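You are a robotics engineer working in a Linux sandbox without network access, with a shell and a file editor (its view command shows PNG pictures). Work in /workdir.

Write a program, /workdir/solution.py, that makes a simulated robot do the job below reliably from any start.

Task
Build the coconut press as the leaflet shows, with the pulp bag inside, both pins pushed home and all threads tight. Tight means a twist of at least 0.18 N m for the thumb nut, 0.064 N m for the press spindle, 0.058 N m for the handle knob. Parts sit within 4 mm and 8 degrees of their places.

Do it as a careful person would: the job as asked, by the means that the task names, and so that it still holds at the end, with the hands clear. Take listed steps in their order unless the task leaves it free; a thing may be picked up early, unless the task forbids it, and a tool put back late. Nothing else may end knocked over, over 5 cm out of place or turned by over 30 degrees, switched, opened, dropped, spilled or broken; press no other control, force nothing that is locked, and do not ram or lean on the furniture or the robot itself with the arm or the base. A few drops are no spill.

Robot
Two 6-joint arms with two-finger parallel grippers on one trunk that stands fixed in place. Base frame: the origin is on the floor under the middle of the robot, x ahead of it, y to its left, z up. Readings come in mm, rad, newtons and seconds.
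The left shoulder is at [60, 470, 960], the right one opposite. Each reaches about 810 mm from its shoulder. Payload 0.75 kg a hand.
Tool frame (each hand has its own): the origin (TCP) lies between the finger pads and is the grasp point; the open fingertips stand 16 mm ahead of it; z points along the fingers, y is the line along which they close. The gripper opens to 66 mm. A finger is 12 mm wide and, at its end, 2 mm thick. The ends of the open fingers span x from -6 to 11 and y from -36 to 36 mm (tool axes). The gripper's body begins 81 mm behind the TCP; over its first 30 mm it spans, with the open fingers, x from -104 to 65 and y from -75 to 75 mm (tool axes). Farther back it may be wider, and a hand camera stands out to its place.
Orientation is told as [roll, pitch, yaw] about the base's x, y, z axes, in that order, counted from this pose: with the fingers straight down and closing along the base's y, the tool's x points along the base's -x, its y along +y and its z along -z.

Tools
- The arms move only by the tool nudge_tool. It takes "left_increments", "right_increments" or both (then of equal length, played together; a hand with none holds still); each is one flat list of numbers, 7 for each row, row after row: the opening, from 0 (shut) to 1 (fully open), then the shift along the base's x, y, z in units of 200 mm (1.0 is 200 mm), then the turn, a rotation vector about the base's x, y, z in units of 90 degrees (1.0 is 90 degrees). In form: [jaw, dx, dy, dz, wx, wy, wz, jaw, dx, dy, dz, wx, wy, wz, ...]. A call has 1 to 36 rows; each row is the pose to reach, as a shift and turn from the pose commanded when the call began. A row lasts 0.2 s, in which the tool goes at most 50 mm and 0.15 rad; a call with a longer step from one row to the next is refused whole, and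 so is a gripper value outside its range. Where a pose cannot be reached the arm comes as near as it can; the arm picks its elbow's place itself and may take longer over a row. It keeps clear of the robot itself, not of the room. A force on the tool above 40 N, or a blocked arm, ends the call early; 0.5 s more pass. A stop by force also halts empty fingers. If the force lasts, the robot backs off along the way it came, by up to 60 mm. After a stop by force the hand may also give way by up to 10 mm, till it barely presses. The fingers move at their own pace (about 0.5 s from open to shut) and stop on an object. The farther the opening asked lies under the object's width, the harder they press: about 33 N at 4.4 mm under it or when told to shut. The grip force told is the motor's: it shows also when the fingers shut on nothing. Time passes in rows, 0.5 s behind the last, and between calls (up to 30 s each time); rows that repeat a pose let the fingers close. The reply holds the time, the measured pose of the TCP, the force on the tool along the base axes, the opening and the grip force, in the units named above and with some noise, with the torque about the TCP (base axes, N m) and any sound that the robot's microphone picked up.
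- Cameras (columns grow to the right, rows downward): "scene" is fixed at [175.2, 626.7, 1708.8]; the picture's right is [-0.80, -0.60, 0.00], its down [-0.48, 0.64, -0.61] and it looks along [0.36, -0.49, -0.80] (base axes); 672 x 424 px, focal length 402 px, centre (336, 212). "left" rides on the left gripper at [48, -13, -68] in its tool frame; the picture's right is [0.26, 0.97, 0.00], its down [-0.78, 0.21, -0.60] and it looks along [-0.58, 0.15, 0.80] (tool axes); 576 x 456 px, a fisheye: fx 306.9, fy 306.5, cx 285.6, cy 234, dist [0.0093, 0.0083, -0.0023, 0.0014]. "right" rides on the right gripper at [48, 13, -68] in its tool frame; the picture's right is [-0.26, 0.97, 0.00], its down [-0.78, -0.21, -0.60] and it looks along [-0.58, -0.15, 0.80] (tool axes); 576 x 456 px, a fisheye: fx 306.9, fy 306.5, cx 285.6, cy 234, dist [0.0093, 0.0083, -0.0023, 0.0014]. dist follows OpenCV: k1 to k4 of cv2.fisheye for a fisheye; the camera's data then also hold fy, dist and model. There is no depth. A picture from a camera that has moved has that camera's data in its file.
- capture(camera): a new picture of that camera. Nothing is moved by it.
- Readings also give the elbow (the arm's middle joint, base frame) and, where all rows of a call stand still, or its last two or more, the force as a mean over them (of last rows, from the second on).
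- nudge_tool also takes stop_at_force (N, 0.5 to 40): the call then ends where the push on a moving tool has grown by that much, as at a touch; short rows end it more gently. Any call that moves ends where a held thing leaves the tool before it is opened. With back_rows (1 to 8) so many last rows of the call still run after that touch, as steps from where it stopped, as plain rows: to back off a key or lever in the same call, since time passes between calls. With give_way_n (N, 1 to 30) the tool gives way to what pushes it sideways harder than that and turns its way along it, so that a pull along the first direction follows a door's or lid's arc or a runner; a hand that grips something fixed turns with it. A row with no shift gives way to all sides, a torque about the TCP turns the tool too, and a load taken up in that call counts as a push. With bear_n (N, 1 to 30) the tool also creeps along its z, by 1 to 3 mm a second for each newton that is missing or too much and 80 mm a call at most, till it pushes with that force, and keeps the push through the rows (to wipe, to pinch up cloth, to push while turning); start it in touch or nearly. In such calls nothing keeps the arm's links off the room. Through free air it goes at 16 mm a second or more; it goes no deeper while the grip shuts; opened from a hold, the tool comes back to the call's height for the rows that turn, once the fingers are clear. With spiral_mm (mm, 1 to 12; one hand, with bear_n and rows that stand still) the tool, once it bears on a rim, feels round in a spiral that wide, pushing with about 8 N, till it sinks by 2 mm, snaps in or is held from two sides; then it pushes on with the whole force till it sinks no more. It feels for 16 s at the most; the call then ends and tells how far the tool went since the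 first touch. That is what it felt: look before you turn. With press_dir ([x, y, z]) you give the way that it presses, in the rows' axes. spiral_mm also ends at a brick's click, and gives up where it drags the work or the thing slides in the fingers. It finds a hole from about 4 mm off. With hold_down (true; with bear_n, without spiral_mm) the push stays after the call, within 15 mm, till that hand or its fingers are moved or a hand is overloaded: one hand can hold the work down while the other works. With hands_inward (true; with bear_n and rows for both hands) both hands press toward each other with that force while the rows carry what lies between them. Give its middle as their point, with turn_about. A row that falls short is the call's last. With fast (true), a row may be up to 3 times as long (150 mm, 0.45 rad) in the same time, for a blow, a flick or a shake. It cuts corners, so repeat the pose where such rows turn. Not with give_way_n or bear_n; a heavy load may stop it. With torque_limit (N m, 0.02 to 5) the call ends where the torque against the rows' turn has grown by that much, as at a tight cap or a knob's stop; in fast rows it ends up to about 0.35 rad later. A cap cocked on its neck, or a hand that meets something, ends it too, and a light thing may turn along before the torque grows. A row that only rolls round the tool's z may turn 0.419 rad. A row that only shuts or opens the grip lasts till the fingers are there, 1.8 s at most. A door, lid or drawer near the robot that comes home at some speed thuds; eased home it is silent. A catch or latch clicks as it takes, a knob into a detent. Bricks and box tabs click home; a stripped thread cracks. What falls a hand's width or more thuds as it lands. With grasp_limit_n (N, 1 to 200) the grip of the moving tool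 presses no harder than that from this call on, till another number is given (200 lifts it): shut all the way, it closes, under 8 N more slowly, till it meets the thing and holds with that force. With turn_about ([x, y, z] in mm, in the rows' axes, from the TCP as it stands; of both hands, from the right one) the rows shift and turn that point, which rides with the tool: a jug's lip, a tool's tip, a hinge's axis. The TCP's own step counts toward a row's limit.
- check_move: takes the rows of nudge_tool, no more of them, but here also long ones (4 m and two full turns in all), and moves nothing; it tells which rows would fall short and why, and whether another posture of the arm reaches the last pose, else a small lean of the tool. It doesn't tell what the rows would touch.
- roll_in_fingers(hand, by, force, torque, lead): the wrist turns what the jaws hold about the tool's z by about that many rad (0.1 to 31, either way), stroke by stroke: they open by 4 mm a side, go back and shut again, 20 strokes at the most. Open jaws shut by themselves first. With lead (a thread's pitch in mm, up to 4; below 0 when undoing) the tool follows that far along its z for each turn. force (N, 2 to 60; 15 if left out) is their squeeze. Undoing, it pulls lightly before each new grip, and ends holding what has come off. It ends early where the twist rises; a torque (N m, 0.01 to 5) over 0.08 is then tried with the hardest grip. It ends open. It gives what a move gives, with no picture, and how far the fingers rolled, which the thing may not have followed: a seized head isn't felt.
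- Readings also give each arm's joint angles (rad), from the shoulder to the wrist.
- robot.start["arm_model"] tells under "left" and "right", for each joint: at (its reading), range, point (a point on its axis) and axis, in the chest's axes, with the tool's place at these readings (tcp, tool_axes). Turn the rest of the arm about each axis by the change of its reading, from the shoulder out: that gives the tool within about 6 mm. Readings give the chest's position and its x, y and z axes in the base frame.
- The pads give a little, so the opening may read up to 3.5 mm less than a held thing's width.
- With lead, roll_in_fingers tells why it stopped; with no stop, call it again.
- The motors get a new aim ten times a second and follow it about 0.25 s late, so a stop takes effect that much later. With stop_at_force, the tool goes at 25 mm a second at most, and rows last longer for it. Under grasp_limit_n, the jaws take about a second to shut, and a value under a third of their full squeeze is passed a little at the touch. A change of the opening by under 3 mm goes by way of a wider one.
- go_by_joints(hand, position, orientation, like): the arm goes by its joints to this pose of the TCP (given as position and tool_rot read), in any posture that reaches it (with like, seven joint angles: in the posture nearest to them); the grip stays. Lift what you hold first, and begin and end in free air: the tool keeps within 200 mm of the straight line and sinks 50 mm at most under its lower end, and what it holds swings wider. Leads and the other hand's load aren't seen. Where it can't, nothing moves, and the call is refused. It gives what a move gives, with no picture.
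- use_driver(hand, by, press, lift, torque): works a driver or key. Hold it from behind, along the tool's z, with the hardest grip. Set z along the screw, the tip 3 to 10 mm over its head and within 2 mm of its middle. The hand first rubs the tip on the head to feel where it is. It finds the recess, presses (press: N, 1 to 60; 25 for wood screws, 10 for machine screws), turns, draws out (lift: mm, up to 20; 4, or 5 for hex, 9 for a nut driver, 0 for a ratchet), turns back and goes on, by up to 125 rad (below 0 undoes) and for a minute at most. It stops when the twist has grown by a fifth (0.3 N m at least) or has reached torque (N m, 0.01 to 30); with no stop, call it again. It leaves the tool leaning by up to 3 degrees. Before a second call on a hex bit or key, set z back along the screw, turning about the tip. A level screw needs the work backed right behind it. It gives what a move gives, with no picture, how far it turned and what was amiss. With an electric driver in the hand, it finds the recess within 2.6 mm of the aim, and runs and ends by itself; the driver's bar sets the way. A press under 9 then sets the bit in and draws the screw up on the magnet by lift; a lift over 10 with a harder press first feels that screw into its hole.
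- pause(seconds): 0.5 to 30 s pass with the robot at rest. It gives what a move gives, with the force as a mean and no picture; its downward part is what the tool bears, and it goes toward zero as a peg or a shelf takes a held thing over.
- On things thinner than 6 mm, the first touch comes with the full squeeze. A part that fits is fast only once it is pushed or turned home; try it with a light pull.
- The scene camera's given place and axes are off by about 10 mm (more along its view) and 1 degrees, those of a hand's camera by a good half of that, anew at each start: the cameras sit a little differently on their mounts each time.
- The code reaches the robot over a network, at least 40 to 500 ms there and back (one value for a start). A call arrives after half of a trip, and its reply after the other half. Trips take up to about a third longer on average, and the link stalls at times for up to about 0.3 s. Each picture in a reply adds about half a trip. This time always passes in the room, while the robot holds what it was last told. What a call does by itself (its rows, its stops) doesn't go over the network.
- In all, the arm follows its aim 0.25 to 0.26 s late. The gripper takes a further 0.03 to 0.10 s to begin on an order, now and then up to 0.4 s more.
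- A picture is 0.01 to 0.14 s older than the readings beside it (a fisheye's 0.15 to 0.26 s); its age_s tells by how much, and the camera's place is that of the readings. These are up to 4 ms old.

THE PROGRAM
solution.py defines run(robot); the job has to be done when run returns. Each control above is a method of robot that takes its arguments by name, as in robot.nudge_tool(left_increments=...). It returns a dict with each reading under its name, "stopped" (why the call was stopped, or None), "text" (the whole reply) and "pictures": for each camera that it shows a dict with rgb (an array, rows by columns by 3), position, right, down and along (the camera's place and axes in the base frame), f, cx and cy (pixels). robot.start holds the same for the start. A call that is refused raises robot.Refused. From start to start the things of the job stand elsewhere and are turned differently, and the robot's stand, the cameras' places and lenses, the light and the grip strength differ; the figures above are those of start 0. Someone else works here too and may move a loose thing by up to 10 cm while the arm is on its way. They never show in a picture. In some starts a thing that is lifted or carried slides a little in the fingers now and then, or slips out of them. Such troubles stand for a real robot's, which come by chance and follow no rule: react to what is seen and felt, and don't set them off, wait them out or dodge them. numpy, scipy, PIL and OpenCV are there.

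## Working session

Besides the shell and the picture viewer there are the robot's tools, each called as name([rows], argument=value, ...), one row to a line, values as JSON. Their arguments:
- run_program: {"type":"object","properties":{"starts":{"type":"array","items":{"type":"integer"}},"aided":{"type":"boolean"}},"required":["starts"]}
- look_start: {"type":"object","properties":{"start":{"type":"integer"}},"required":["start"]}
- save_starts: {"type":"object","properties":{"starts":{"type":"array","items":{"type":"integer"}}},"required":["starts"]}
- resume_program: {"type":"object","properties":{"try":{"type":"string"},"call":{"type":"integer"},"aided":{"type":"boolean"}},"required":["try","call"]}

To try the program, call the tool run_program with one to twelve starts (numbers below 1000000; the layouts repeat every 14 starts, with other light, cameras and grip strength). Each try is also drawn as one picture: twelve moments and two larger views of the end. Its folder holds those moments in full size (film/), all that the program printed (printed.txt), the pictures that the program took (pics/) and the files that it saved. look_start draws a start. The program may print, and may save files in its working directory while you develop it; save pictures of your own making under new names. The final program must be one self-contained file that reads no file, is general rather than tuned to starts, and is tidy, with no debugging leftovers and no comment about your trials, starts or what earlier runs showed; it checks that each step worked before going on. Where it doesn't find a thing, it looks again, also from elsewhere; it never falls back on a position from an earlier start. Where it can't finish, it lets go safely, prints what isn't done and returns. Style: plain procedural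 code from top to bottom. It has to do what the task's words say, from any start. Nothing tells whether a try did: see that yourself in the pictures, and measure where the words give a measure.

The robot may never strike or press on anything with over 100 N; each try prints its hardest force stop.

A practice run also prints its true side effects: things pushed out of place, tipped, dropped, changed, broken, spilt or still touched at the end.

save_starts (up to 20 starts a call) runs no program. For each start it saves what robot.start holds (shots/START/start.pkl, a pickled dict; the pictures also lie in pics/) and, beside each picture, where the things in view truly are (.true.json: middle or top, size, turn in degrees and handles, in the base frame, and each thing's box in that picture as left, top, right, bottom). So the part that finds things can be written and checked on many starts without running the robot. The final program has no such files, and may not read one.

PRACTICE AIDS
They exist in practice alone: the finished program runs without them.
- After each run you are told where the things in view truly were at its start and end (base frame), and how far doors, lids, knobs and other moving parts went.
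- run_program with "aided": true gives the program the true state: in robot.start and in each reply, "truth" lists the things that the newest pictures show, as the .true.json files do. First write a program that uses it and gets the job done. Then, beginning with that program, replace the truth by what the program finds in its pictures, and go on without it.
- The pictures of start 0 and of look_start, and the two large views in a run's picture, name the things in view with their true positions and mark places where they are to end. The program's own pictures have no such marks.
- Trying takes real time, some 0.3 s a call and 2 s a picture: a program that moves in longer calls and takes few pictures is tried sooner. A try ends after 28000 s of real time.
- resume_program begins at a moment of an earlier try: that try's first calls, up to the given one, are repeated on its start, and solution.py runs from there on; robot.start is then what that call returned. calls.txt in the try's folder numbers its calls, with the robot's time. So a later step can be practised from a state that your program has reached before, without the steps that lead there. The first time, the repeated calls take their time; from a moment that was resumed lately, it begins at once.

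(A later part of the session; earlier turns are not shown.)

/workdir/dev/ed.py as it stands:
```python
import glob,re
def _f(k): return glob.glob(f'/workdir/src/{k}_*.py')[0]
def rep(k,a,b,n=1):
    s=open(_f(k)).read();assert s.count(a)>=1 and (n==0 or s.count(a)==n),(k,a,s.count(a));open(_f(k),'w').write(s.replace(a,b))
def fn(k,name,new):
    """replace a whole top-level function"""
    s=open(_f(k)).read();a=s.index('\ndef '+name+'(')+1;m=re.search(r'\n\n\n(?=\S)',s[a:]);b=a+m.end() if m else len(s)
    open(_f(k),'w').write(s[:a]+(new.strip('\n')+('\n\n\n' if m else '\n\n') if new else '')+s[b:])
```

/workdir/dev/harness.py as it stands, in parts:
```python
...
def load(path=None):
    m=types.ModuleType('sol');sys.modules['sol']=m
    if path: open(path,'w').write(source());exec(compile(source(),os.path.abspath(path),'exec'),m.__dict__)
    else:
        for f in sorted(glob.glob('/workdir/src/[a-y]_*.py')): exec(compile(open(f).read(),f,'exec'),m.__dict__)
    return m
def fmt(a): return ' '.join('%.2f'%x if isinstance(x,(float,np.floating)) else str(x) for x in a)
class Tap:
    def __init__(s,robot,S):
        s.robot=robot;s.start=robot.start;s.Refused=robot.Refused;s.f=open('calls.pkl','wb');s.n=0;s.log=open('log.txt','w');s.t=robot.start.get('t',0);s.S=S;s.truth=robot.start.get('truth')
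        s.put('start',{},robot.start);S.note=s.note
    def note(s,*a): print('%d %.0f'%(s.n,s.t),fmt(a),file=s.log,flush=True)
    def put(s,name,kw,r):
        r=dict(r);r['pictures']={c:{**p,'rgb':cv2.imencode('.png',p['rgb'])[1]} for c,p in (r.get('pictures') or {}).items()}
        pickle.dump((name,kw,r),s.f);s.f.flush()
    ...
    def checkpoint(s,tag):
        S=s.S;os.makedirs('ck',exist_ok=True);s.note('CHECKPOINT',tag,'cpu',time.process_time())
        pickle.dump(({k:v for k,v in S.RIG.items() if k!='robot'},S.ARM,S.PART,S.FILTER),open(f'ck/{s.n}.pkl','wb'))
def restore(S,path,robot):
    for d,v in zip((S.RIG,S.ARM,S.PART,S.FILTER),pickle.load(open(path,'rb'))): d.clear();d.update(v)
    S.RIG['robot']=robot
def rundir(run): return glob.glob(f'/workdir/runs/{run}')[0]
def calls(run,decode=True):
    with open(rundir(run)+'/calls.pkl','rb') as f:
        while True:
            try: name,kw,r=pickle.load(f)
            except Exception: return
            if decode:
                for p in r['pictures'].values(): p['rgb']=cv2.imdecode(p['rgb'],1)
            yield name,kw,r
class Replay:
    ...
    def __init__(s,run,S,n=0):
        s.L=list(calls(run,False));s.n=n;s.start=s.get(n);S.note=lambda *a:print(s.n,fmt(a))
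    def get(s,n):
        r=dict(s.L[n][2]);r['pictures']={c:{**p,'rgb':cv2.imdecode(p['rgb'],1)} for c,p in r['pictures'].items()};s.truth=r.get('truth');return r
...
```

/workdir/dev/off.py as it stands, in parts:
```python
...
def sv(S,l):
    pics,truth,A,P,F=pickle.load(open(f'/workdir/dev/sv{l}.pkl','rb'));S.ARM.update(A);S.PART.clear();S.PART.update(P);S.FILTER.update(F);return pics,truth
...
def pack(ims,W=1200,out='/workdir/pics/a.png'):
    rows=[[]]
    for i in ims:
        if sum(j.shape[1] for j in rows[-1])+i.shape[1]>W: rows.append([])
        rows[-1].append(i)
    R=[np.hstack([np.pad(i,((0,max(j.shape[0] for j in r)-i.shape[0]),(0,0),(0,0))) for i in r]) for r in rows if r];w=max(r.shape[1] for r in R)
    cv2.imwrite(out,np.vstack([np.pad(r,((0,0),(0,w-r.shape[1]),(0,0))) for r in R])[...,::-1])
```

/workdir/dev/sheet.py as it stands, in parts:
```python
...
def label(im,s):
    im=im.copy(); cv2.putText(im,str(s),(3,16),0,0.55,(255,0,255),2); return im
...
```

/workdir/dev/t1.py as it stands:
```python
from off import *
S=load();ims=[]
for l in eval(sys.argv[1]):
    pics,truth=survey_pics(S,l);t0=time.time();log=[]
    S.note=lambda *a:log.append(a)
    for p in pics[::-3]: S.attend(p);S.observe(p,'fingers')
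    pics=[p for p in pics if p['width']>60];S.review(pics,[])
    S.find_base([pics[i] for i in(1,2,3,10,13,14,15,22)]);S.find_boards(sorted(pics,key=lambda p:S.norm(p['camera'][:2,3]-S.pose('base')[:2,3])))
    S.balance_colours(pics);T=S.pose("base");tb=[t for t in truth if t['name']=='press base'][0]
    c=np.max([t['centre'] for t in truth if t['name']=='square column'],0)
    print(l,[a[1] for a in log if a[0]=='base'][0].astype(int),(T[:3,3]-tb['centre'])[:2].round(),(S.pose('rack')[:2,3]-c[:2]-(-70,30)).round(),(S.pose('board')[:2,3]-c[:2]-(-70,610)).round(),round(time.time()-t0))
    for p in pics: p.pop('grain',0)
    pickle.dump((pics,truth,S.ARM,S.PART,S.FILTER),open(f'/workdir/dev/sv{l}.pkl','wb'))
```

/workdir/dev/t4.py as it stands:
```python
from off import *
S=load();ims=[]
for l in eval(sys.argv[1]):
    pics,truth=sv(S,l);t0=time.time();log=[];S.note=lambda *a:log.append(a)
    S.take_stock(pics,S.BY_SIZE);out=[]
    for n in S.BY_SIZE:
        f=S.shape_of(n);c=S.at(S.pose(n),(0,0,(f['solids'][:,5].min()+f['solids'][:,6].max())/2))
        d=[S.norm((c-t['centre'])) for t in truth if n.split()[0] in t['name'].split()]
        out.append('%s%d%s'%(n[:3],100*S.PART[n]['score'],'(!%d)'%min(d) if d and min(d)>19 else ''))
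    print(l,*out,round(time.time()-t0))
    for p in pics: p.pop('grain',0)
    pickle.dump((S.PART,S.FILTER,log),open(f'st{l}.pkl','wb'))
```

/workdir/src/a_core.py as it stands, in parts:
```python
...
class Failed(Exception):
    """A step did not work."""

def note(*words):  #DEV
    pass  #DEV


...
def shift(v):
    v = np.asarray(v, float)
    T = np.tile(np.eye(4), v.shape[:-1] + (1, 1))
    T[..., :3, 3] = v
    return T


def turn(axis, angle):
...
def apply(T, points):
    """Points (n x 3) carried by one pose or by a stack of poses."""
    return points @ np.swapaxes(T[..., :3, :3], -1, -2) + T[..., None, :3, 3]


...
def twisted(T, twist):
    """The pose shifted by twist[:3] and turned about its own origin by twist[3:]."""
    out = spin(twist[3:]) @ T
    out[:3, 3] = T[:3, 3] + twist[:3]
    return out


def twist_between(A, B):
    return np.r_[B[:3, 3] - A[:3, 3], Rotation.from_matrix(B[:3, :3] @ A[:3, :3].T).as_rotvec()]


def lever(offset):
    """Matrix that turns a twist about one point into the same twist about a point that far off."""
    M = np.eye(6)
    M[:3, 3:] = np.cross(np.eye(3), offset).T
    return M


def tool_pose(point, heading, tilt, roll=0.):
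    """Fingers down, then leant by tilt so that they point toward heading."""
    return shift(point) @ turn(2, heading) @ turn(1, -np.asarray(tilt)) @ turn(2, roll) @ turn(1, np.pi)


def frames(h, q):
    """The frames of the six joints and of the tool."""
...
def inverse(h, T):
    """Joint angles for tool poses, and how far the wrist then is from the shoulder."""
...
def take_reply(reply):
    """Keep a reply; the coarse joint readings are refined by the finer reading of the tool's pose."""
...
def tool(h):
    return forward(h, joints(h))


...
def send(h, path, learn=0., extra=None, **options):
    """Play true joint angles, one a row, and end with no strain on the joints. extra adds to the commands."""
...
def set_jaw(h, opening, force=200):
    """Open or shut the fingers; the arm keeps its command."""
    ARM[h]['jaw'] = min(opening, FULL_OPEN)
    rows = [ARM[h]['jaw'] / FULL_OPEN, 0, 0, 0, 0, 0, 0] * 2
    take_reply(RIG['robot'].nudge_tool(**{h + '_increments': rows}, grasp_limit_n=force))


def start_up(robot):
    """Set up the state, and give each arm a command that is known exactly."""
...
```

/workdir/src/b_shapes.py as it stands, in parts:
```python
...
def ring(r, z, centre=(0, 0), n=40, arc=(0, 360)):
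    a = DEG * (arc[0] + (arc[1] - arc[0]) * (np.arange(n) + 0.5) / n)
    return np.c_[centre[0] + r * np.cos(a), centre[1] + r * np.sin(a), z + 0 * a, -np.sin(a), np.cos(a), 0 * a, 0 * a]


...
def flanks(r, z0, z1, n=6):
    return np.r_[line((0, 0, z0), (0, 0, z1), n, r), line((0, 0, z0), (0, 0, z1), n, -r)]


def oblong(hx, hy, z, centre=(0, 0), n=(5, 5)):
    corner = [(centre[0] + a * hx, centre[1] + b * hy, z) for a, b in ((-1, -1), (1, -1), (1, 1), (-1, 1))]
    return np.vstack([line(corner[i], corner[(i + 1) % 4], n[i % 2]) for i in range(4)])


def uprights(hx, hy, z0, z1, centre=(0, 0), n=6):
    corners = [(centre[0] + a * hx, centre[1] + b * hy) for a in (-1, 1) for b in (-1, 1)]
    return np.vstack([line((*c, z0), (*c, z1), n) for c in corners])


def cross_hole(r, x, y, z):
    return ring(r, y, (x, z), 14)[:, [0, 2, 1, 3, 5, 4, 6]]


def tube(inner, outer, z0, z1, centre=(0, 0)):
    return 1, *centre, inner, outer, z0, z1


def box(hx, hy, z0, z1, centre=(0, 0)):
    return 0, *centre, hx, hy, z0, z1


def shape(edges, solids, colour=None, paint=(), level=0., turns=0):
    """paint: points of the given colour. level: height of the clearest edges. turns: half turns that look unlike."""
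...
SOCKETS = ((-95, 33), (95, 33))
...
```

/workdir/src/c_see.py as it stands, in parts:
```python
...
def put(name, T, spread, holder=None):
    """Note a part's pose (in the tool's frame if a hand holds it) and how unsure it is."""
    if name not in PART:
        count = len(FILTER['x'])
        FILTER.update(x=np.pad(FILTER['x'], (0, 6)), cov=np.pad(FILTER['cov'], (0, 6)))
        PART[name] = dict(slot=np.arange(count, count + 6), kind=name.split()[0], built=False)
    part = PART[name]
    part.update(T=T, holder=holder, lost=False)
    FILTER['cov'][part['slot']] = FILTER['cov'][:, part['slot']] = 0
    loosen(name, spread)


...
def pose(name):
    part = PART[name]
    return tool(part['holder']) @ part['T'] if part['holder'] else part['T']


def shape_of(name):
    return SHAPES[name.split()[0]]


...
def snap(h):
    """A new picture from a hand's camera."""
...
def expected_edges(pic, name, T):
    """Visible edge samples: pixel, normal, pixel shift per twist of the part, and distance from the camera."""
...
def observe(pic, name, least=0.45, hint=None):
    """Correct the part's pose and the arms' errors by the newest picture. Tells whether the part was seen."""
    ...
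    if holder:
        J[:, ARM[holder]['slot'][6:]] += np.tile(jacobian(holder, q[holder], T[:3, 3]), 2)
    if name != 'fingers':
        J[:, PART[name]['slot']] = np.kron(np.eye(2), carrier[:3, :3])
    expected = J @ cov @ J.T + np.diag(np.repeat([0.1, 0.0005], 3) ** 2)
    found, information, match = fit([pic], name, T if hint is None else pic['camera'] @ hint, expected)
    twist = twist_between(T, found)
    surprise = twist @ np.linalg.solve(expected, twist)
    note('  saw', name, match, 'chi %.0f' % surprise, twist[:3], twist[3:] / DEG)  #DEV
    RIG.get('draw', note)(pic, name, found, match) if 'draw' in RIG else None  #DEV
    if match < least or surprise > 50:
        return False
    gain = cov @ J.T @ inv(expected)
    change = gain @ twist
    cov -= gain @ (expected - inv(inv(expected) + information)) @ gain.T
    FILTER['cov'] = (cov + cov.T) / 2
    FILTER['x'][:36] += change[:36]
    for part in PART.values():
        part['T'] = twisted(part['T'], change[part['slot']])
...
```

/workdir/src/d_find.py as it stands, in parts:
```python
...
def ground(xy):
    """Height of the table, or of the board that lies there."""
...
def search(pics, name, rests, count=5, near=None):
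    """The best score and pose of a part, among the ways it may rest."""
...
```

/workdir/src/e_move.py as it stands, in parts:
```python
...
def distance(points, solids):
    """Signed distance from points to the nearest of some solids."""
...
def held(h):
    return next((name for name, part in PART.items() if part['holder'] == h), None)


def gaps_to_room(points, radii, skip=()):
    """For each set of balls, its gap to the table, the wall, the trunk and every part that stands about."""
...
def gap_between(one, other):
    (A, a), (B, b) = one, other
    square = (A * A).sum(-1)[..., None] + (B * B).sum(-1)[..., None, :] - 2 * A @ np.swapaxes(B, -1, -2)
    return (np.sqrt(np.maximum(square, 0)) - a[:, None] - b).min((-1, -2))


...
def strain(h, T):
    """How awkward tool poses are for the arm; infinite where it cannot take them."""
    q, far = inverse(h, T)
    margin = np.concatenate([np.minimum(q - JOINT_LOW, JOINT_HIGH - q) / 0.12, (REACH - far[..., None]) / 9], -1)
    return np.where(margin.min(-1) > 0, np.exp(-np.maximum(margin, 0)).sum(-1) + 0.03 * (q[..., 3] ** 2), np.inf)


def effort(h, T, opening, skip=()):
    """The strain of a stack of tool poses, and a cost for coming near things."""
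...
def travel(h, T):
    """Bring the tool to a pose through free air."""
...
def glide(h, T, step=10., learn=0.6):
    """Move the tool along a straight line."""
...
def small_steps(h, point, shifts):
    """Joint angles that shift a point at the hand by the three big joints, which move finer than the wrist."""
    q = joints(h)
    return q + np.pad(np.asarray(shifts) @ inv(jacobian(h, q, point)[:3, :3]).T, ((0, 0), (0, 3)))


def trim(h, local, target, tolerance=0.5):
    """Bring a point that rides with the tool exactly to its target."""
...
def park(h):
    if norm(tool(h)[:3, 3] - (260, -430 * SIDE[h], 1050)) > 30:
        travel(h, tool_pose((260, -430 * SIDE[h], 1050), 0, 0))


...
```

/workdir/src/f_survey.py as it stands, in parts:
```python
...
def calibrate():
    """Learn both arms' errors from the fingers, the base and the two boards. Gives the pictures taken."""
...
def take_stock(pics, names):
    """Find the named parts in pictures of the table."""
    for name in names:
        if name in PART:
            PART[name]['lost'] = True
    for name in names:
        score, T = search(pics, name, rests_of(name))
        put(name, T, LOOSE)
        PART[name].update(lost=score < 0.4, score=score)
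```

View /workdir/pics/a.png

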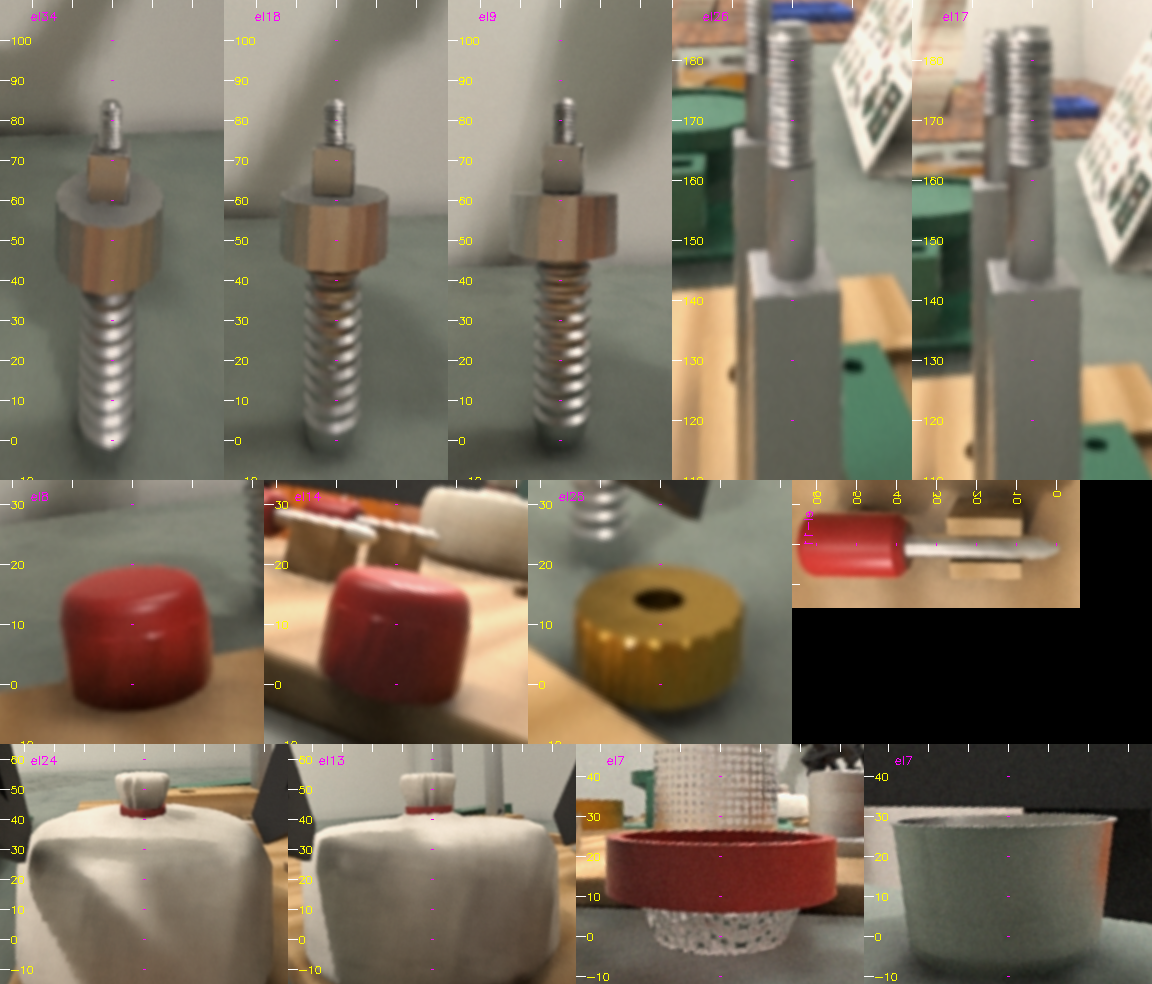

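```bash
cd /workdir/dev; python - <<'EOF'
from off import *
S=load();print({t['name'].split()[-1]:t['size'] for t in sv(S,4)[1]})
from ed import *
import re
def sh(name,new):
    s=open('/workdir/src/b_shapes.py').read();a=s.index("    '%s': shape("%name);b=a+1+re.search(r"\n(    '\w+': shape|\})",s[a:]).start()
    open('/workdir/src/b_shapes.py','w').write(s[:a]+"    '%s': shape(%s),\n"%(name,new)+s[b:])
open('ed.py','a').write('''
def sh(name,new):
    s=open(_f('b')).read();a=s.index("    '%s': shape("%name);b=a+1+re.search(r"\\n(    '\\w+': shape|\\})",s[a:]).start()
    open(_f('b'),'w').write(s[:a]+"    '%s': shape(%s),\\n"%(name,new)+s[b:])
''')
sh('column',"""[uprights(7, 7, 3, 139, n=16), oblong(7, 7, 139), oblong(7, 7, 2.5), flanks(3.8, 139, 177, 14),
                     ring(3.2, 179, n=14), ring(3.8, 157, n=10), cross_hole(3.3, 0, -7, 25), cross_hole(3.3, 0, 7, 25)],
                    [box(7, 7, 2.5, 139), tube(0, 3.7, 139, 178)], 'steel', [oblong(5.5, 5.5, 139)], 139, 1""")
sh('sieve',"""[ring(28.1, 25), ring(24.9, 25), ring(28.1, 9), flanks(28.1, 9, 25, 4)],
                   [tube(24.9, 28.1, 9, 25), tube(0, 18, 0, 9)], 'red', [ring(26.5, 25, n=16)], 25""")
sh('bag',"""[ring(39.5, 33), flanks(40, 5, 32), ring(38, 1), ring(8.5, 54, n=16), ring(7.6, 44.3, n=16), flanks(7.8, 41, 48, 4)],
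                 [tube(0, 39.5, 3, 33), tube(0, 33, 0, 38), tube(0, 7.6, 0, 54)],
                 'white', [ring(30, 39, n=12), ring(18, 40, n=8)], 32""")
sh('spindle',"""[flanks(6.7, 3, 46, 12), ring(13.1, 46, n=32), ring(13.1, 61.5, n=32), flanks(13.1, 46, 61.5),
                      uprights(5, 5, 61.5, 73.5, n=5), oblong(5, 5, 73.5, n=(4, 4)), oblong(5, 5, 61.6, n=(4, 4)),
                      flanks(2.8, 74, 84, 5), ring(2, 85.5, n=6)],
                     [tube(0, 6.6, 0, 46), tube(0, 13.1, 46, 61.5), box(5, 5, 61, 73.5), tube(0, 2.7, 73, 85)],
                     'steel', [ring(10, 61.5, n=10)], 62, 0.5""")
sh('knob',"""[ring(11.3, 19, n=32), ring(11.3, 1, n=28), flanks(12, 2, 18)], [tube(0, 12, 2.5, 17.5), tube(0, 10, 0, 19)],
                  'red', [ring(8, 20, n=10), ring(3, 20, n=4)], 18""")
EOF
cat > ../src/g_hold.py <<'EOF'

# ---------------------------------------------------------------- choosing a grasp, and taking hold

PAD = np.array([3., 0, 9])
BACK_OFF = 45.
ROUND, TWOFOLD, ONE_WAY = np.arange(0, 360, 15), (0, 180), (0,)
STEEP, ANY_TILT = np.arange(-45, 46, 5), np.arange(-70, 71, 5)


def rim(radius, z, wall, angles=(90,), cost=0.):
    return [((radius * np.cos(a * DEG), radius * np.sin(a * DEG), z), a + way, wall, cost) for a in angles for way in (-90, 90)]


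# For each kind: the turns that leave it alike, the tilts of the tool, the squeeze in N, and the holds. A hold is
# where the lowest corner of the fingertips goes, the heading of the tool, the width there, and a cost.
HOLDS = {
    'base': (ONE_WAY, STEEP, 200, [((*c, 32), a, 30, 0) for c in SOCKETS for a in (0, 90, 180, 270)]),
    'column': (TWOFOLD, np.arange(-100, 101, 10), 200,
               [((0, 0, z), a, 14, 0) for z in (52, 70, 90, 110, 122) for a in (0, 90)]),
    'pin': (ROUND, np.r_[-135:-39:5, 40:136:5], 200, [((0, 0, 45), 0, 16, 0), ((0, 0, 14), 0, 5.6, 1)]),
    'cup': (ROUND, STEEP, 15, [((0, 0, 16), 0, 53, 0)] + rim(26, 16, 1.5, cost=1.5)),
    'sieve': (ROUND, STEEP, 15, [((0, 0, 11), 0, 56.2, 0)] + rim(26.5, 12, 3.2, cost=1)),
    'pan': (ONE_WAY, STEEP, 200, rim(57.4, 6, 1.8, range(-60, 241, 15))),
    'dish': (ROUND, STEEP, 200, rim(51.75, 15, 1.5)),
    'barrel': (ROUND, STEEP, 200, rim(46.45, 52, 1.7)),
    'bag': (ROUND, STEEP, 200, [((0, 0, 42), 0, 16, 0)]),
    'disc': (ROUND, STEEP, 200, [((0, 0, 22), 0, 31.2, 0)]),
    'bar': (TWOFOLD, ANY_TILT, 200, [((x, 0, 2.5), 0, 30, (x / 25) ** 2) for x in range(-45, 46, 15)]),
    'washer': (ROUND, STEEP, 20, [((0, 0, 0.7), 0, 21.6, 0)]),
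    'nut': (ROUND, STEEP, 200, [((0, 0, 2), 0, 27.4, 0)]),
    'spindle': (ROUND, ANY_TILT, 200, [((0, 0, 47), 0, 26.2, 0)]),
    'handle': (TWOFOLD, ANY_TILT, 200,
               [((0, 0, 1.5), 0, 23.4, 0)] + [((x, 0, 1.5), 0, 14, abs(x) / 50) for x in (-45, -25, 25, 45)]),
    'knob': (ROUND, STEEP, 200, [((0, 0, 4), 0, 24, 0)]),
}


def grasps(name):
    """Tool poses in the part's frame, by like turn and by grasp, with each grasp's width and cost."""
    turns, tilts, _, holds = HOLDS[name.split()[0]]
    tilts = tilts * DEG
    rise = np.outer((16 - PAD[2]) * np.abs(np.cos(tilts)) + 5 * np.abs(np.sin(tilts)), UP)
    poses = np.vstack([tool_pose(point + rise, heading * DEG, tilts) @ shift(-PAD) for point, heading, _, _ in holds])
    slant = 0 * tilts if name.startswith(('pin', 'column')) else 2.5 * tilts ** 2
    return (turn(2, np.multiply(turns, DEG))[:, None] @ poses, np.repeat([hold[2] for hold in holds], len(tilts)),
            np.concatenate([hold[3] + slant for hold in holds]))


def gape(width):
    return min(width + 13, FULL_OPEN)


def backed(T, far):
    """Tool poses drawn back and up in the plane between the fingers."""
    way = UP - T[..., :3, 1] * T[..., 2:3, 1] - T[..., :3, 2]
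    return shift(far * way / norm(way, axis=-1, keepdims=True)) @ T


def grasp_costs(h, name, T, lift):
    """The cost of each grasp for coming to the part at that pose, and for moving it from there by lift."""
    poses, widths, _ = grasps(name)
    costs, part = np.zeros(poses.shape[:2]), PART[name]
    PART[name] = dict(part, T=T, holder=None, lost=False)
    for width in set(widths):
        tools = (T @ poses[:, widths == width]).reshape(-1, 4, 4)
        cost = effort(h, tools, width + 7)
        for share, U, opening, skip in ((0.5, backed(tools, 12), gape(width), ()), (0.5, backed(tools, BACK_OFF), gape(width), ()),
                                        (0.3, shift(lift / 2) @ tools, width, (name,)), (0.5, shift(lift) @ tools, width, (name,))):
            fine = np.isfinite(cost)
            cost[fine] += share * effort(h, U[fine], opening, skip)
        costs[:, widths == width] = cost.reshape(len(poses), -1)
    PART[name] = part
    return costs


def sight(h, *names):
    """Take a picture, steady it on the big things, and tell which of the named parts are where they should be."""
    pic = snap(h)
    for name in ('fingers', 'base', 'rack', 'board'):
        if name not in names:
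            observe(pic, name, 0.55)
    return [observe(pic, name) for name in names]


def slacken(name, mm, angle):
    """Allow for the part having moved by about so much."""
    part, low = PART[name], 0.1
    if part['holder']:
        loosen(name, (mm, low * mm, mm, low * angle, angle, low * angle), PAD)
    elif name == 'base':
        loosen(name, mm * FLAT)
    else:
        loosen(name, (mm, mm, mm / 2, angle, angle, angle))


def reach_for(h, name, grasp, width):
    """Bring the open fingers round the part, looking at it on the way."""
    set_jaw(h, max(gape(width), 40))
    expected = pose(name) @ grasp
    travel(h, backed(expected, BACK_OFF))
    for far in (BACK_OFF, 17):
        if far < BACK_OFF:
            set_jaw(h, gape(width))
            glide(h, backed(pose(name) @ grasp, far))
        slacken(name, far / 25, far / 25 / shape_of(name)['radius'])
        seen = sight(h, name)[0]
        if far == BACK_OFF and not seen:
            PART[name]['doubt'] = True
            raise Failed('the %s is not where it was' % name)
        if norm(at(pose(name) @ grasp, PAD) - at(expected, PAD)) > 12:
            raise Failed('the %s has moved' % name)
    T = pose(name) @ grasp
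    glide(h, T, 5)
    trim(h, PAD, at(T, PAD), 0.8)


def grip(h, name, grasp, width):
    """Shut the fingers on the part, which settles between them."""
    off = twist_between(np.eye(4), inv(tool(h) @ shift(PAD)) @ pose(name) @ grasp @ shift(PAD)) * (1, 0, 1, 0, 1, 0)
    set_jaw(h, 0, HOLDS[name.split()[0]][2])
    note('grip', name, ARM[h]['width'], width, off[:3])  #DEV
    if not -4.5 < ARM[h]['width'] - width < 3:
        let_go(h, width)
        PART[name]['doubt'] = True
        raise Failed('the fingers missed the %s' % name)
    put(name, twisted(shift(PAD), off) @ shift(-PAD) @ inv(grasp), (0.3, 0.3, 0.3, 0, 0, 0), h)
    loosen(name, (0.7, 0, 0.7, 0.02, 0.03, 0.02), PAD)
    PART[name].update(width=ARM[h]['width'], built=False)


def check_hold(h, *others):
    """Look at the part in the fingers, in which it may have slid, and at some other parts."""
    name = held(h)
    for mm, angle in ((1.5, 0.04), (4, 0.15)):
        if ARM[h]['width'] > PART[name]['width'] - 4:
            slacken(name, mm, angle)
            seen = sight(h, name, *others)
            if seen[0]:
                return all(seen)
    put(name, pose(name), LOOSE)
    PART[name]['lost'] = True
    raise Failed('the %s slipped out of the fingers' % name)


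def let_go(h, width, far=BACK_OFF):
    """Open the fingers and draw them back."""
    if held(h):
        put(held(h), pose(held(h)), LOOSE * (0.5, 0.5, 0.5, 0.3, 0.3, 0.3))
    T = tool(h)
    set_jaw(h, width + 8)
    glide(h, backed(T, 18), 5)
    set_jaw(h, max(gape(width), 30))
    glide(h, backed(T, far))


def pick(h, name, grasp, width):
    park(OTHER[h])
    reach_for(h, name, grasp, width)
    grip(h, name, grasp, width)
    T = tool(h)
    for rise in (15, 32, 45) if name.startswith('column') else (40,):
        glide(h, shift(rise * UP) @ T, 6, 0)
    check_hold(h)


def best_grasp(name, start, goals, lift, hands=HANDS):
    """The cheapest hand and grasp to take the part from start to one of the goals: cost, hand, grasp and width."""
    poses, widths, own = grasps(name)
    options = []
    for h in hands:
        cost = grasp_costs(h, name, start, 45 * UP) + own
        if np.isfinite(cost).any():
            cost = cost + np.min([grasp_costs(h, name, goal, lift).min(0) for goal in goals], axis=0)
        i, k = np.unravel_index(cost.argmin(), cost.shape)
        options.append((cost[i, k], h, poses[i, k], widths[k]))
    note('grasp', name, [(o[1], round(float(o[0]), 1), round(np.arccos(-o[2][2, 2]) / DEG)) for o in options])  #DEV
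    return min(options, key=lambda option: option[0])


def free_spots(name, keep_out=()):
    """Level places with room for the part and the fingers, those that both hands reach easily first."""
    floor, size = ground(MAP), norm(shape_of(name)['edges'][:, :2], axis=1).max()
    patch = cv2.getStructuringElement(cv2.MORPH_ELLIPSE, (2 * int(size / CELL) + 9,) * 2)
    level = (cv2.dilate(floor, patch) == cv2.erode(floor, patch)) & (MAP[..., 0] > table_front() + size + 12)
    spots = np.dstack([MAP, floor])[::4, ::4][level[::4, ::4]]
    room = np.full(len(spots), np.inf)
    for other, T in [(n, pose(n)) for n, part in PART.items() if n != name and not part['lost']] + list(keep_out):
        solids = shape_of(other)['solids'][other in ('rack', 'board'):]
        room = np.minimum(room, distance(apply(inv(T), spots), solids - (0, 0, 0, 0, 0, 80, 0)) - size)
    cost = np.max([norm(spots - SHOULDER[h], axis=1) for h in HANDS], axis=0) + 4 * np.maximum(35 - room, 0)
    cost[room < 12] = np.inf
    out = []
    while len(out) < 5 and np.isfinite(cost.min()):
        out.append(shift(spots[cost.argmin()]))
        cost[norm(spots - out[-1][:3, 3], axis=1) < 45] = np.inf
    return out


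def table_front():
    return pose('rack')[0, 3] - 200


def plan_hand_over(name, goals, lift):
    """A grasp for each hand, and a pose in the air at which the part goes from the one to the other."""
    poses, widths, own = grasps(name)
    meetings = np.tile(np.eye(4), (900, 1, 1))
    meetings[:, :3, :3] = Rotation.random(900, random_state=1).as_matrix()
    meetings = shift((330, 0, 1020)) @ meetings @ shift(-at(poses, PAD).mean((0, 1)))
    best = (np.inf,)
    for h in HANDS:
        first = grasp_costs(h, name, pose(name), 45 * UP) + own
        second = np.min([grasp_costs(OTHER[h], name, goal, lift).min(0) for goal in goals], axis=0) + own
        pairs = first.min(0)[:, None] + second
        for k, m in zip(*np.unravel_index(np.argsort(pairs, axis=None)[:1500], pairs.shape)):
            if pairs[k, m] + 1.5 >= best[0]:
                break
            giving = poses[first[:, k].argmin(), k]
            gaps = np.min([gap_between(hand_balls(h, backed(giving, a)[None], widths[k] + 8),
                                       hand_balls(OTHER[h], backed(poses[:, m], b), gape(widths[m]) + b / 3))
                           for a, b in ((0, 0), (25, 0), (0, 20), (0, BACK_OFF))], axis=0)
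            for j in np.argsort(-gaps)[:min(np.sum(gaps > 5), 3)]:
                cost = pairs[k, m] + 3 * np.exp(-gaps[j] / 10) + sum(
                    strain(hand, backed(meetings @ grasp, far)) / 2 + 0.2 * (1 + (meetings @ grasp)[:, 2, 2]) ** 2
                    for hand, grasp in ((h, giving), (OTHER[h], poses[j, m])) for far in (0, BACK_OFF))
                for i in np.argsort(cost)[:5]:
                    arms = [balls(hand, inverse(hand, meetings[i:i + 1] @ grasp)[0], 30)
                            for hand, grasp in ((h, giving), (OTHER[h], poses[j, m]))]
                    if cost[i] < best[0] and min(gaps_to_room(*arm, (name,)).min() for arm in arms) > 25 and gap_between(*arms) > 0:
                        best = cost[i], h, giving, widths[k], meetings[i], poses[j, m], widths[m]
    note('hand over', name, best[0])  #DEV
    return best


def hand_over(name, h, giving, first_width, meeting, taking, width):
    pick(h, name, giving, first_width)
    travel(h, meeting @ inv(PART[name]['T']))
    check_hold(h)
    reach_for(OTHER[h], name, taking, width)
    grip(OTHER[h], name, taking, width)
    let_go(h, first_width)
    park(h)
    check_hold(OTHER[h])

EOF
cat > ../src/h_fit.py <<'EOF'

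# ---------------------------------------------------------------- putting parts in their places

def hover(h, find_goals, depth, guides):
    """Hold the part just outside its place, lined up by pictures of it and of the guides. Gives the goal."""
    name = held(h)
    turns = turn(2, DEG * np.array(HOLDS[name.split()[0]][0]))

    def tools(height):
        return (np.array(find_goals())[:, None] @ turns @ shift(height * UP) @ inv(PART[name]['T'])).reshape(-1, 4, 4)

    cost = sum(effort(h, T, ARM[h]['width'] + 6, (name,)) for T in (tools(1), tools(depth + 20), backed(tools(0), BACK_OFF)))
    if not np.isfinite(cost.min()):
        raise Failed('the %s cannot be put in as it is held' % name)
    k = cost.argmin()
    travel(h, tools(depth + 20)[k])
    for guide in guides:
        slacken(guide, 0.7, 0.004)
    if not check_hold(h, *guides):
        raise Failed('the place for the %s was not seen' % name)
    for height in (9, 3):
        glide(h, tools(depth + height)[k], 5)
        slacken(name, 0.5, 0.01)
        sight(h, name, *guides)
    trim(h, PART[name]['T'][:3, 3], (tools(depth + 2)[k] @ PART[name]['T'])[:3, 3])
    return tools(0)[k] @ PART[name]['T']


def offset(h, goal):
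    """Where the held part is, in the frame of its goal."""
    return at(inv(goal), pose(held(h))[:3, 3])


def wiggle(h, goal, radius, push):
    """Rub the part round in a spiral while leaning on it."""
    share = np.linspace(0, 1, 26)
    size = radius * np.minimum(1.5 * share + 0.15, np.minimum(1, 6 * (1 - share)))
    path = np.c_[size * np.cos(19 * share), size * np.sin(19 * share), np.full(26, -push)] - offset(h, goal) * (1, 1, 0)
    send(h, small_steps(h, pose(held(h))[:3, 3], path @ goal[:3, :3].T))


def slide_in(h, goal, push=4., slack=1.2, stride=7.):
    """Lower the held part along its axis till it is home, and wiggle it where it sticks."""
    stuck = 0
    while True:
        before = offset(h, goal)[2]
        aim = max(before - stride, -push)
        glide(h, goal @ shift(aim * UP) @ inv(PART[held(h)]['T']), 2.5, 0)
        after = offset(h, goal)[2]
        note('  slide', offset(h, goal), aim)  #DEV
        if after < slack and aim < -push / 2:
            return
        if before - after < 0.35 * (before - aim):
            stuck += 1
            if stuck > 4:
                raise Failed('the %s does not go in' % held(h))
            wiggle(h, goal, 0.6 + 0.8 * stuck, push + stuck)
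            note('  wiggled', offset(h, goal))  #DEV

EOF
python - <<'EOF'
from ed import *
fn('c','loosen','''
def loosen(name, spread, pivot=None):
    part = PART[name]
    root = np.diag(spread) if pivot is None else lever(part['T'][:3, 3] - pivot) * spread
    FILTER['cov'][np.ix_(part['slot'], part['slot'])] += root @ root.T
''')
rep('c',"holder=holder, lost=False)","holder=holder, lost=False, doubt=False)")
rep('c',"kind=name.split()[0], ","")
fn('e','balls','''
def hand_balls(h, T, opening):
    """Centres and radii of balls that cover the hand, for a stack of tool poses."""
    finger = FINGER_BALLS + (0, min(opening, FULL_OPEN) / 2, 0, 0)
    hand = np.vstack([finger, finger * (1, -1, 1, 1), HAND_BALLS * (1, SIDE[h], 1, 1)])
    return apply(T, hand[:, :3]), hand[:, 3]


def balls(h, q, opening):
    """The same for hand and forearm, for a stack of joint angles."""
    F = frames(h, q)
    hand, radii = hand_balls(h, F[6], opening)
    elbow, wrist = F[2][:, None, :3, 3], F[3][:, None, :3, 3]
    forearm = elbow + (wrist - elbow) * np.linspace(0, 0.85, 6)[:, None]
    return np.concatenate([hand, forearm], 1), np.r_[radii, np.full(6, 45)]
''')
rep('c',"""    note('  saw', name, match, 'chi %.0f' % surprise, twist[:3], twist[3:] / DEG)  #DEV
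    RIG.get('draw', note)(pic, name, found, match) if 'draw' in RIG else None  #DEV
""","""    note('  saw', name, match, 'chi %.0f' % surprise, twist[:3], twist[3:] / DEG, seen=(pic, name, found, match))  #DEV
""")
rep('a',"def note(*words):","def note(*words, seen=None):")
rep('a',"    ARM[h]['jaw'] = min(opening, FULL_OPEN)\n","    if opening and ARM[h]['jaw'] == min(opening, FULL_OPEN):\n        return\n    ARM[h]['jaw'] = min(opening, FULL_OPEN)\n")
rep('f',"score < 0.4","score < 0.33")
s=open('harness.py').read()
s=s.replace("""    def note(s,*a): print('%d %.0f'%(s.n,s.t),fmt(a),file=s.log,flush=True)""","""    def note(s,*a,seen=None):
        if seen:
            if not seen[3]: return
            with open('seen.pkl','ab') as f: pickle.dump((s.n,seen[1],seen[3],seen[2],seen[0]['camera'],np.float32(s.S.expected_edges(*seen[:3])[0])),f)
        print('%d %.0f'%(s.n,s.t),fmt(a),file=s.log,flush=True)""")
s=s.replace("def __init__(s,robot,S):","def __init__(s,robot,S,n=0):").replace("'wb');s.n=0;","'wb');s.n=n;open('n0','w').write(str(n));").replace("S.note=lambda *a:print","S.note=lambda *a,**k:print")
s+='''
def begin(robot,run=None,n=0):
    S=load('sol.py');tap=Tap(robot,S,n)
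    if run: restore(S,rundir(run)+f'/ck/{n}.pkl',tap);S.take_reply(robot.start) if 'left_width' in robot.start else 0
    else: S.start_up(tap)
    return S,tap
def stream(path):
    with open(path,'rb') as f:
        while True:
            try: yield pickle.load(f)
            except Exception: return
'''
open('harness.py','w').write(s)
EOF
sed -i 's/lambda \*a:log/lambda *a,**k:log/' t1.py t4.py
cat > v.py <<'EOF'
"""v.py run calls [zoom] : pictures of those calls with the fitted edges; zoom crops round the fingertips"""
from off import *
run=sys.argv[1]+'*';want=eval(sys.argv[2]);z=float(sys.argv[3]) if len(sys.argv)>3 else 0;n0=int(open(rundir(run)+'/n0').read())
seen=[s for s in stream(rundir(run)+'/seen.pkl') if s[0] in want and s[1] not in('fingers','rack','board')];ims=[]
for n,(name,kw,r) in enumerate(calls(run,False),n0):
    if n in want and name=='capture':
        im=cv2.imdecode(r['pictures'][kw['camera']]['rgb'],1);k=z or .69;im=cv2.resize(im,None,fx=k,fy=k,interpolation=cv2.INTER_CUBIC if k>1 else cv2.INTER_AREA)
        for j,s in enumerate([s for s in seen if s[0]==n]):
            for u in s[5]: cv2.circle(im,tuple(np.int32(((u+.5)*k-.5)*8)),5,[(255,0,255),(0,90,255),(255,255,0)][j%3],-1,cv2.LINE_AA,3)
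        if z: im=cv2.getRectSubPix(im,(400,330),(286*k,float(sys.argv[4] if len(sys.argv)>4 else 215)*k))
        ims.append(label(im,n))
pack(ims)
EOF
cat > ../solution.py <<'EOF'
import sys; sys.path.insert(0,'/workdir/dev')
from harness import *
def run(robot):
    S,tap=begin(robot);DEG=S.DEG
    pics=S.calibrate();S.take_stock(pics,S.BY_SIZE);S.park('left');tap.checkpoint('cal')
    for n,goals,depth in(('column 1',lambda:[S.pose('base')@S.shift((95,33,24))],38),('pin 1',lambda:[S.pose('base')@S.shift((95,56,49))@S.turn(0,90*DEG)],38)):
        _,h,G,w=S.best_grasp(n,S.pose(n),goals(),goals()[0][:3,2]*(depth+20));S.pick(h,n,G,w)
        goal=S.hover(h,goals,depth,['base']);tap.checkpoint('hover');S.sight(h,n)
        try: S.slide_in(h,goal)
        except S.Failed as e: print(e)
        for k in range(3): S.glide(h,S.shift(-goal[:3,2]*(6+6*k))@S.tool(h),3,0);tap.note('push',S.offset(h,goal))
        S.glide(h,S.tool(h));S.let_go(h,w);S.slacken(n,3,.03);S.sight(h,n);tap.note('at',S.at(S.inv(goal),S.pose(n)[:3,3]))
EOF
```

```text
{'base': [224.0, 198.0, 71.0], 'column': [14.0, 14.0, 179.0], 'pin': [16.0, 16.0, 61.0], 'washer': [21.0, 22.0, 6.0], 'cup': [53.0, 54.0, 32.0], 'sieve': [56.0, 56.0, 25.0], 'pan': [116.0, 144.0, 18.0], 'dish': [105.0, 105.0, 26.0], 'barrel': [93.0, 94.0, 70.0], 'bag': [79.0, 79.0, 55.0], 'disc': [82.0, 84.0, 40.0], 'bar': [222.0, 30.0, 18.0], 'handle': [120.0, 24.0, 12.0]}
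```

run_program(starts=[5])

```text
start 5: the program ran to its end; ended at 390 s after 184 calls; force stops 0; side effects: none; picture: runs/013_start5/film.png
truly, at the start (base frame, mm): press base middle [461.0, 28.0, 775.0], turned -91.0 degrees; square column middle [526.0, -292.0, 839.0], turned -90.0 degrees; locking pin middle [351.0, -262.0, 766.0], turned -90.0 degrees; thick washer middle [488.0, -262.0, 753.0], turned -33.0 degrees; square column middle [526.0, -362.0, 839.0], turned -90.0 degrees; locking pin middle [351.0, -318.0, 766.0], turned -90.0 degrees; thick washer middle [490.0, -317.0, 753.0], turned 41.0 degrees; milk cup middle [288.0, 76.0, 756.0], turned -21.0 degrees; little sieve middle [395.0, 482.0, 752.0], turned 21.0 degrees; spouted pan middle [526.0, 415.0, 759.0], turned -170.0 degrees; drain dish middle [554.0, 244.0, 763.0], turned -90.0 degrees; perforated barrel middle [428.0, 238.0, 785.0], turned -90.0 degrees; pulp bag middle [372.0, -162.0, 777.0], turned -35.0 degrees; pressure disc middle [349.0, 347.0, 770.0], turned -81.0 degrees; cross bar middle [570.0, -315.0, 766.0], turned 90.0 degrees; turning handle middle [682.0, -279.0, 746.0], turned -51.0 degrees
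truly, at the end (base frame, mm): press base middle [462.0, 28.0, 775.0], turned -91.0 degrees; square column middle [493.0, -67.0, 849.0], turned -91.0 degrees; locking pin middle [483.0, -67.0, 786.0], turned 82.0 degrees; square column middle [526.0, -362.0, 839.0], turned -90.0 degrees; locking pin middle [351.0, -318.0, 766.0], turned -92.0 degrees; milk cup middle [288.0, 76.0, 756.0], turned -21.0 degrees; little sieve middle [395.0, 482.0, 752.0], turned 21.0 degrees; spouted pan middle [526.0, 415.0, 759.0], turned -170.0 degrees; drain dish middle [554.0, 244.0, 763.0], turned -90.0 degrees; perforated barrel middle [428.0, 238.0, 785.0], turned -90.0 degrees; pulp bag middle [372.0, -162.0, 777.0], turned -35.0 degrees; pressure disc middle [349.0, 347.0, 770.0], turned -81.0 degrees; cross bar middle [570.0, -315.0, 766.0], turned 90.0 degrees; turning handle middle [682.0, -279.0, 746.0], turned -51.0 degrees; thumb nut middle [310.0, -39.0, 747.0], turned 60.0 degrees; thumb nut middle [338.0, -421.0, 747.0], turned 82.0 degrees
the pin 1 does not go in
```

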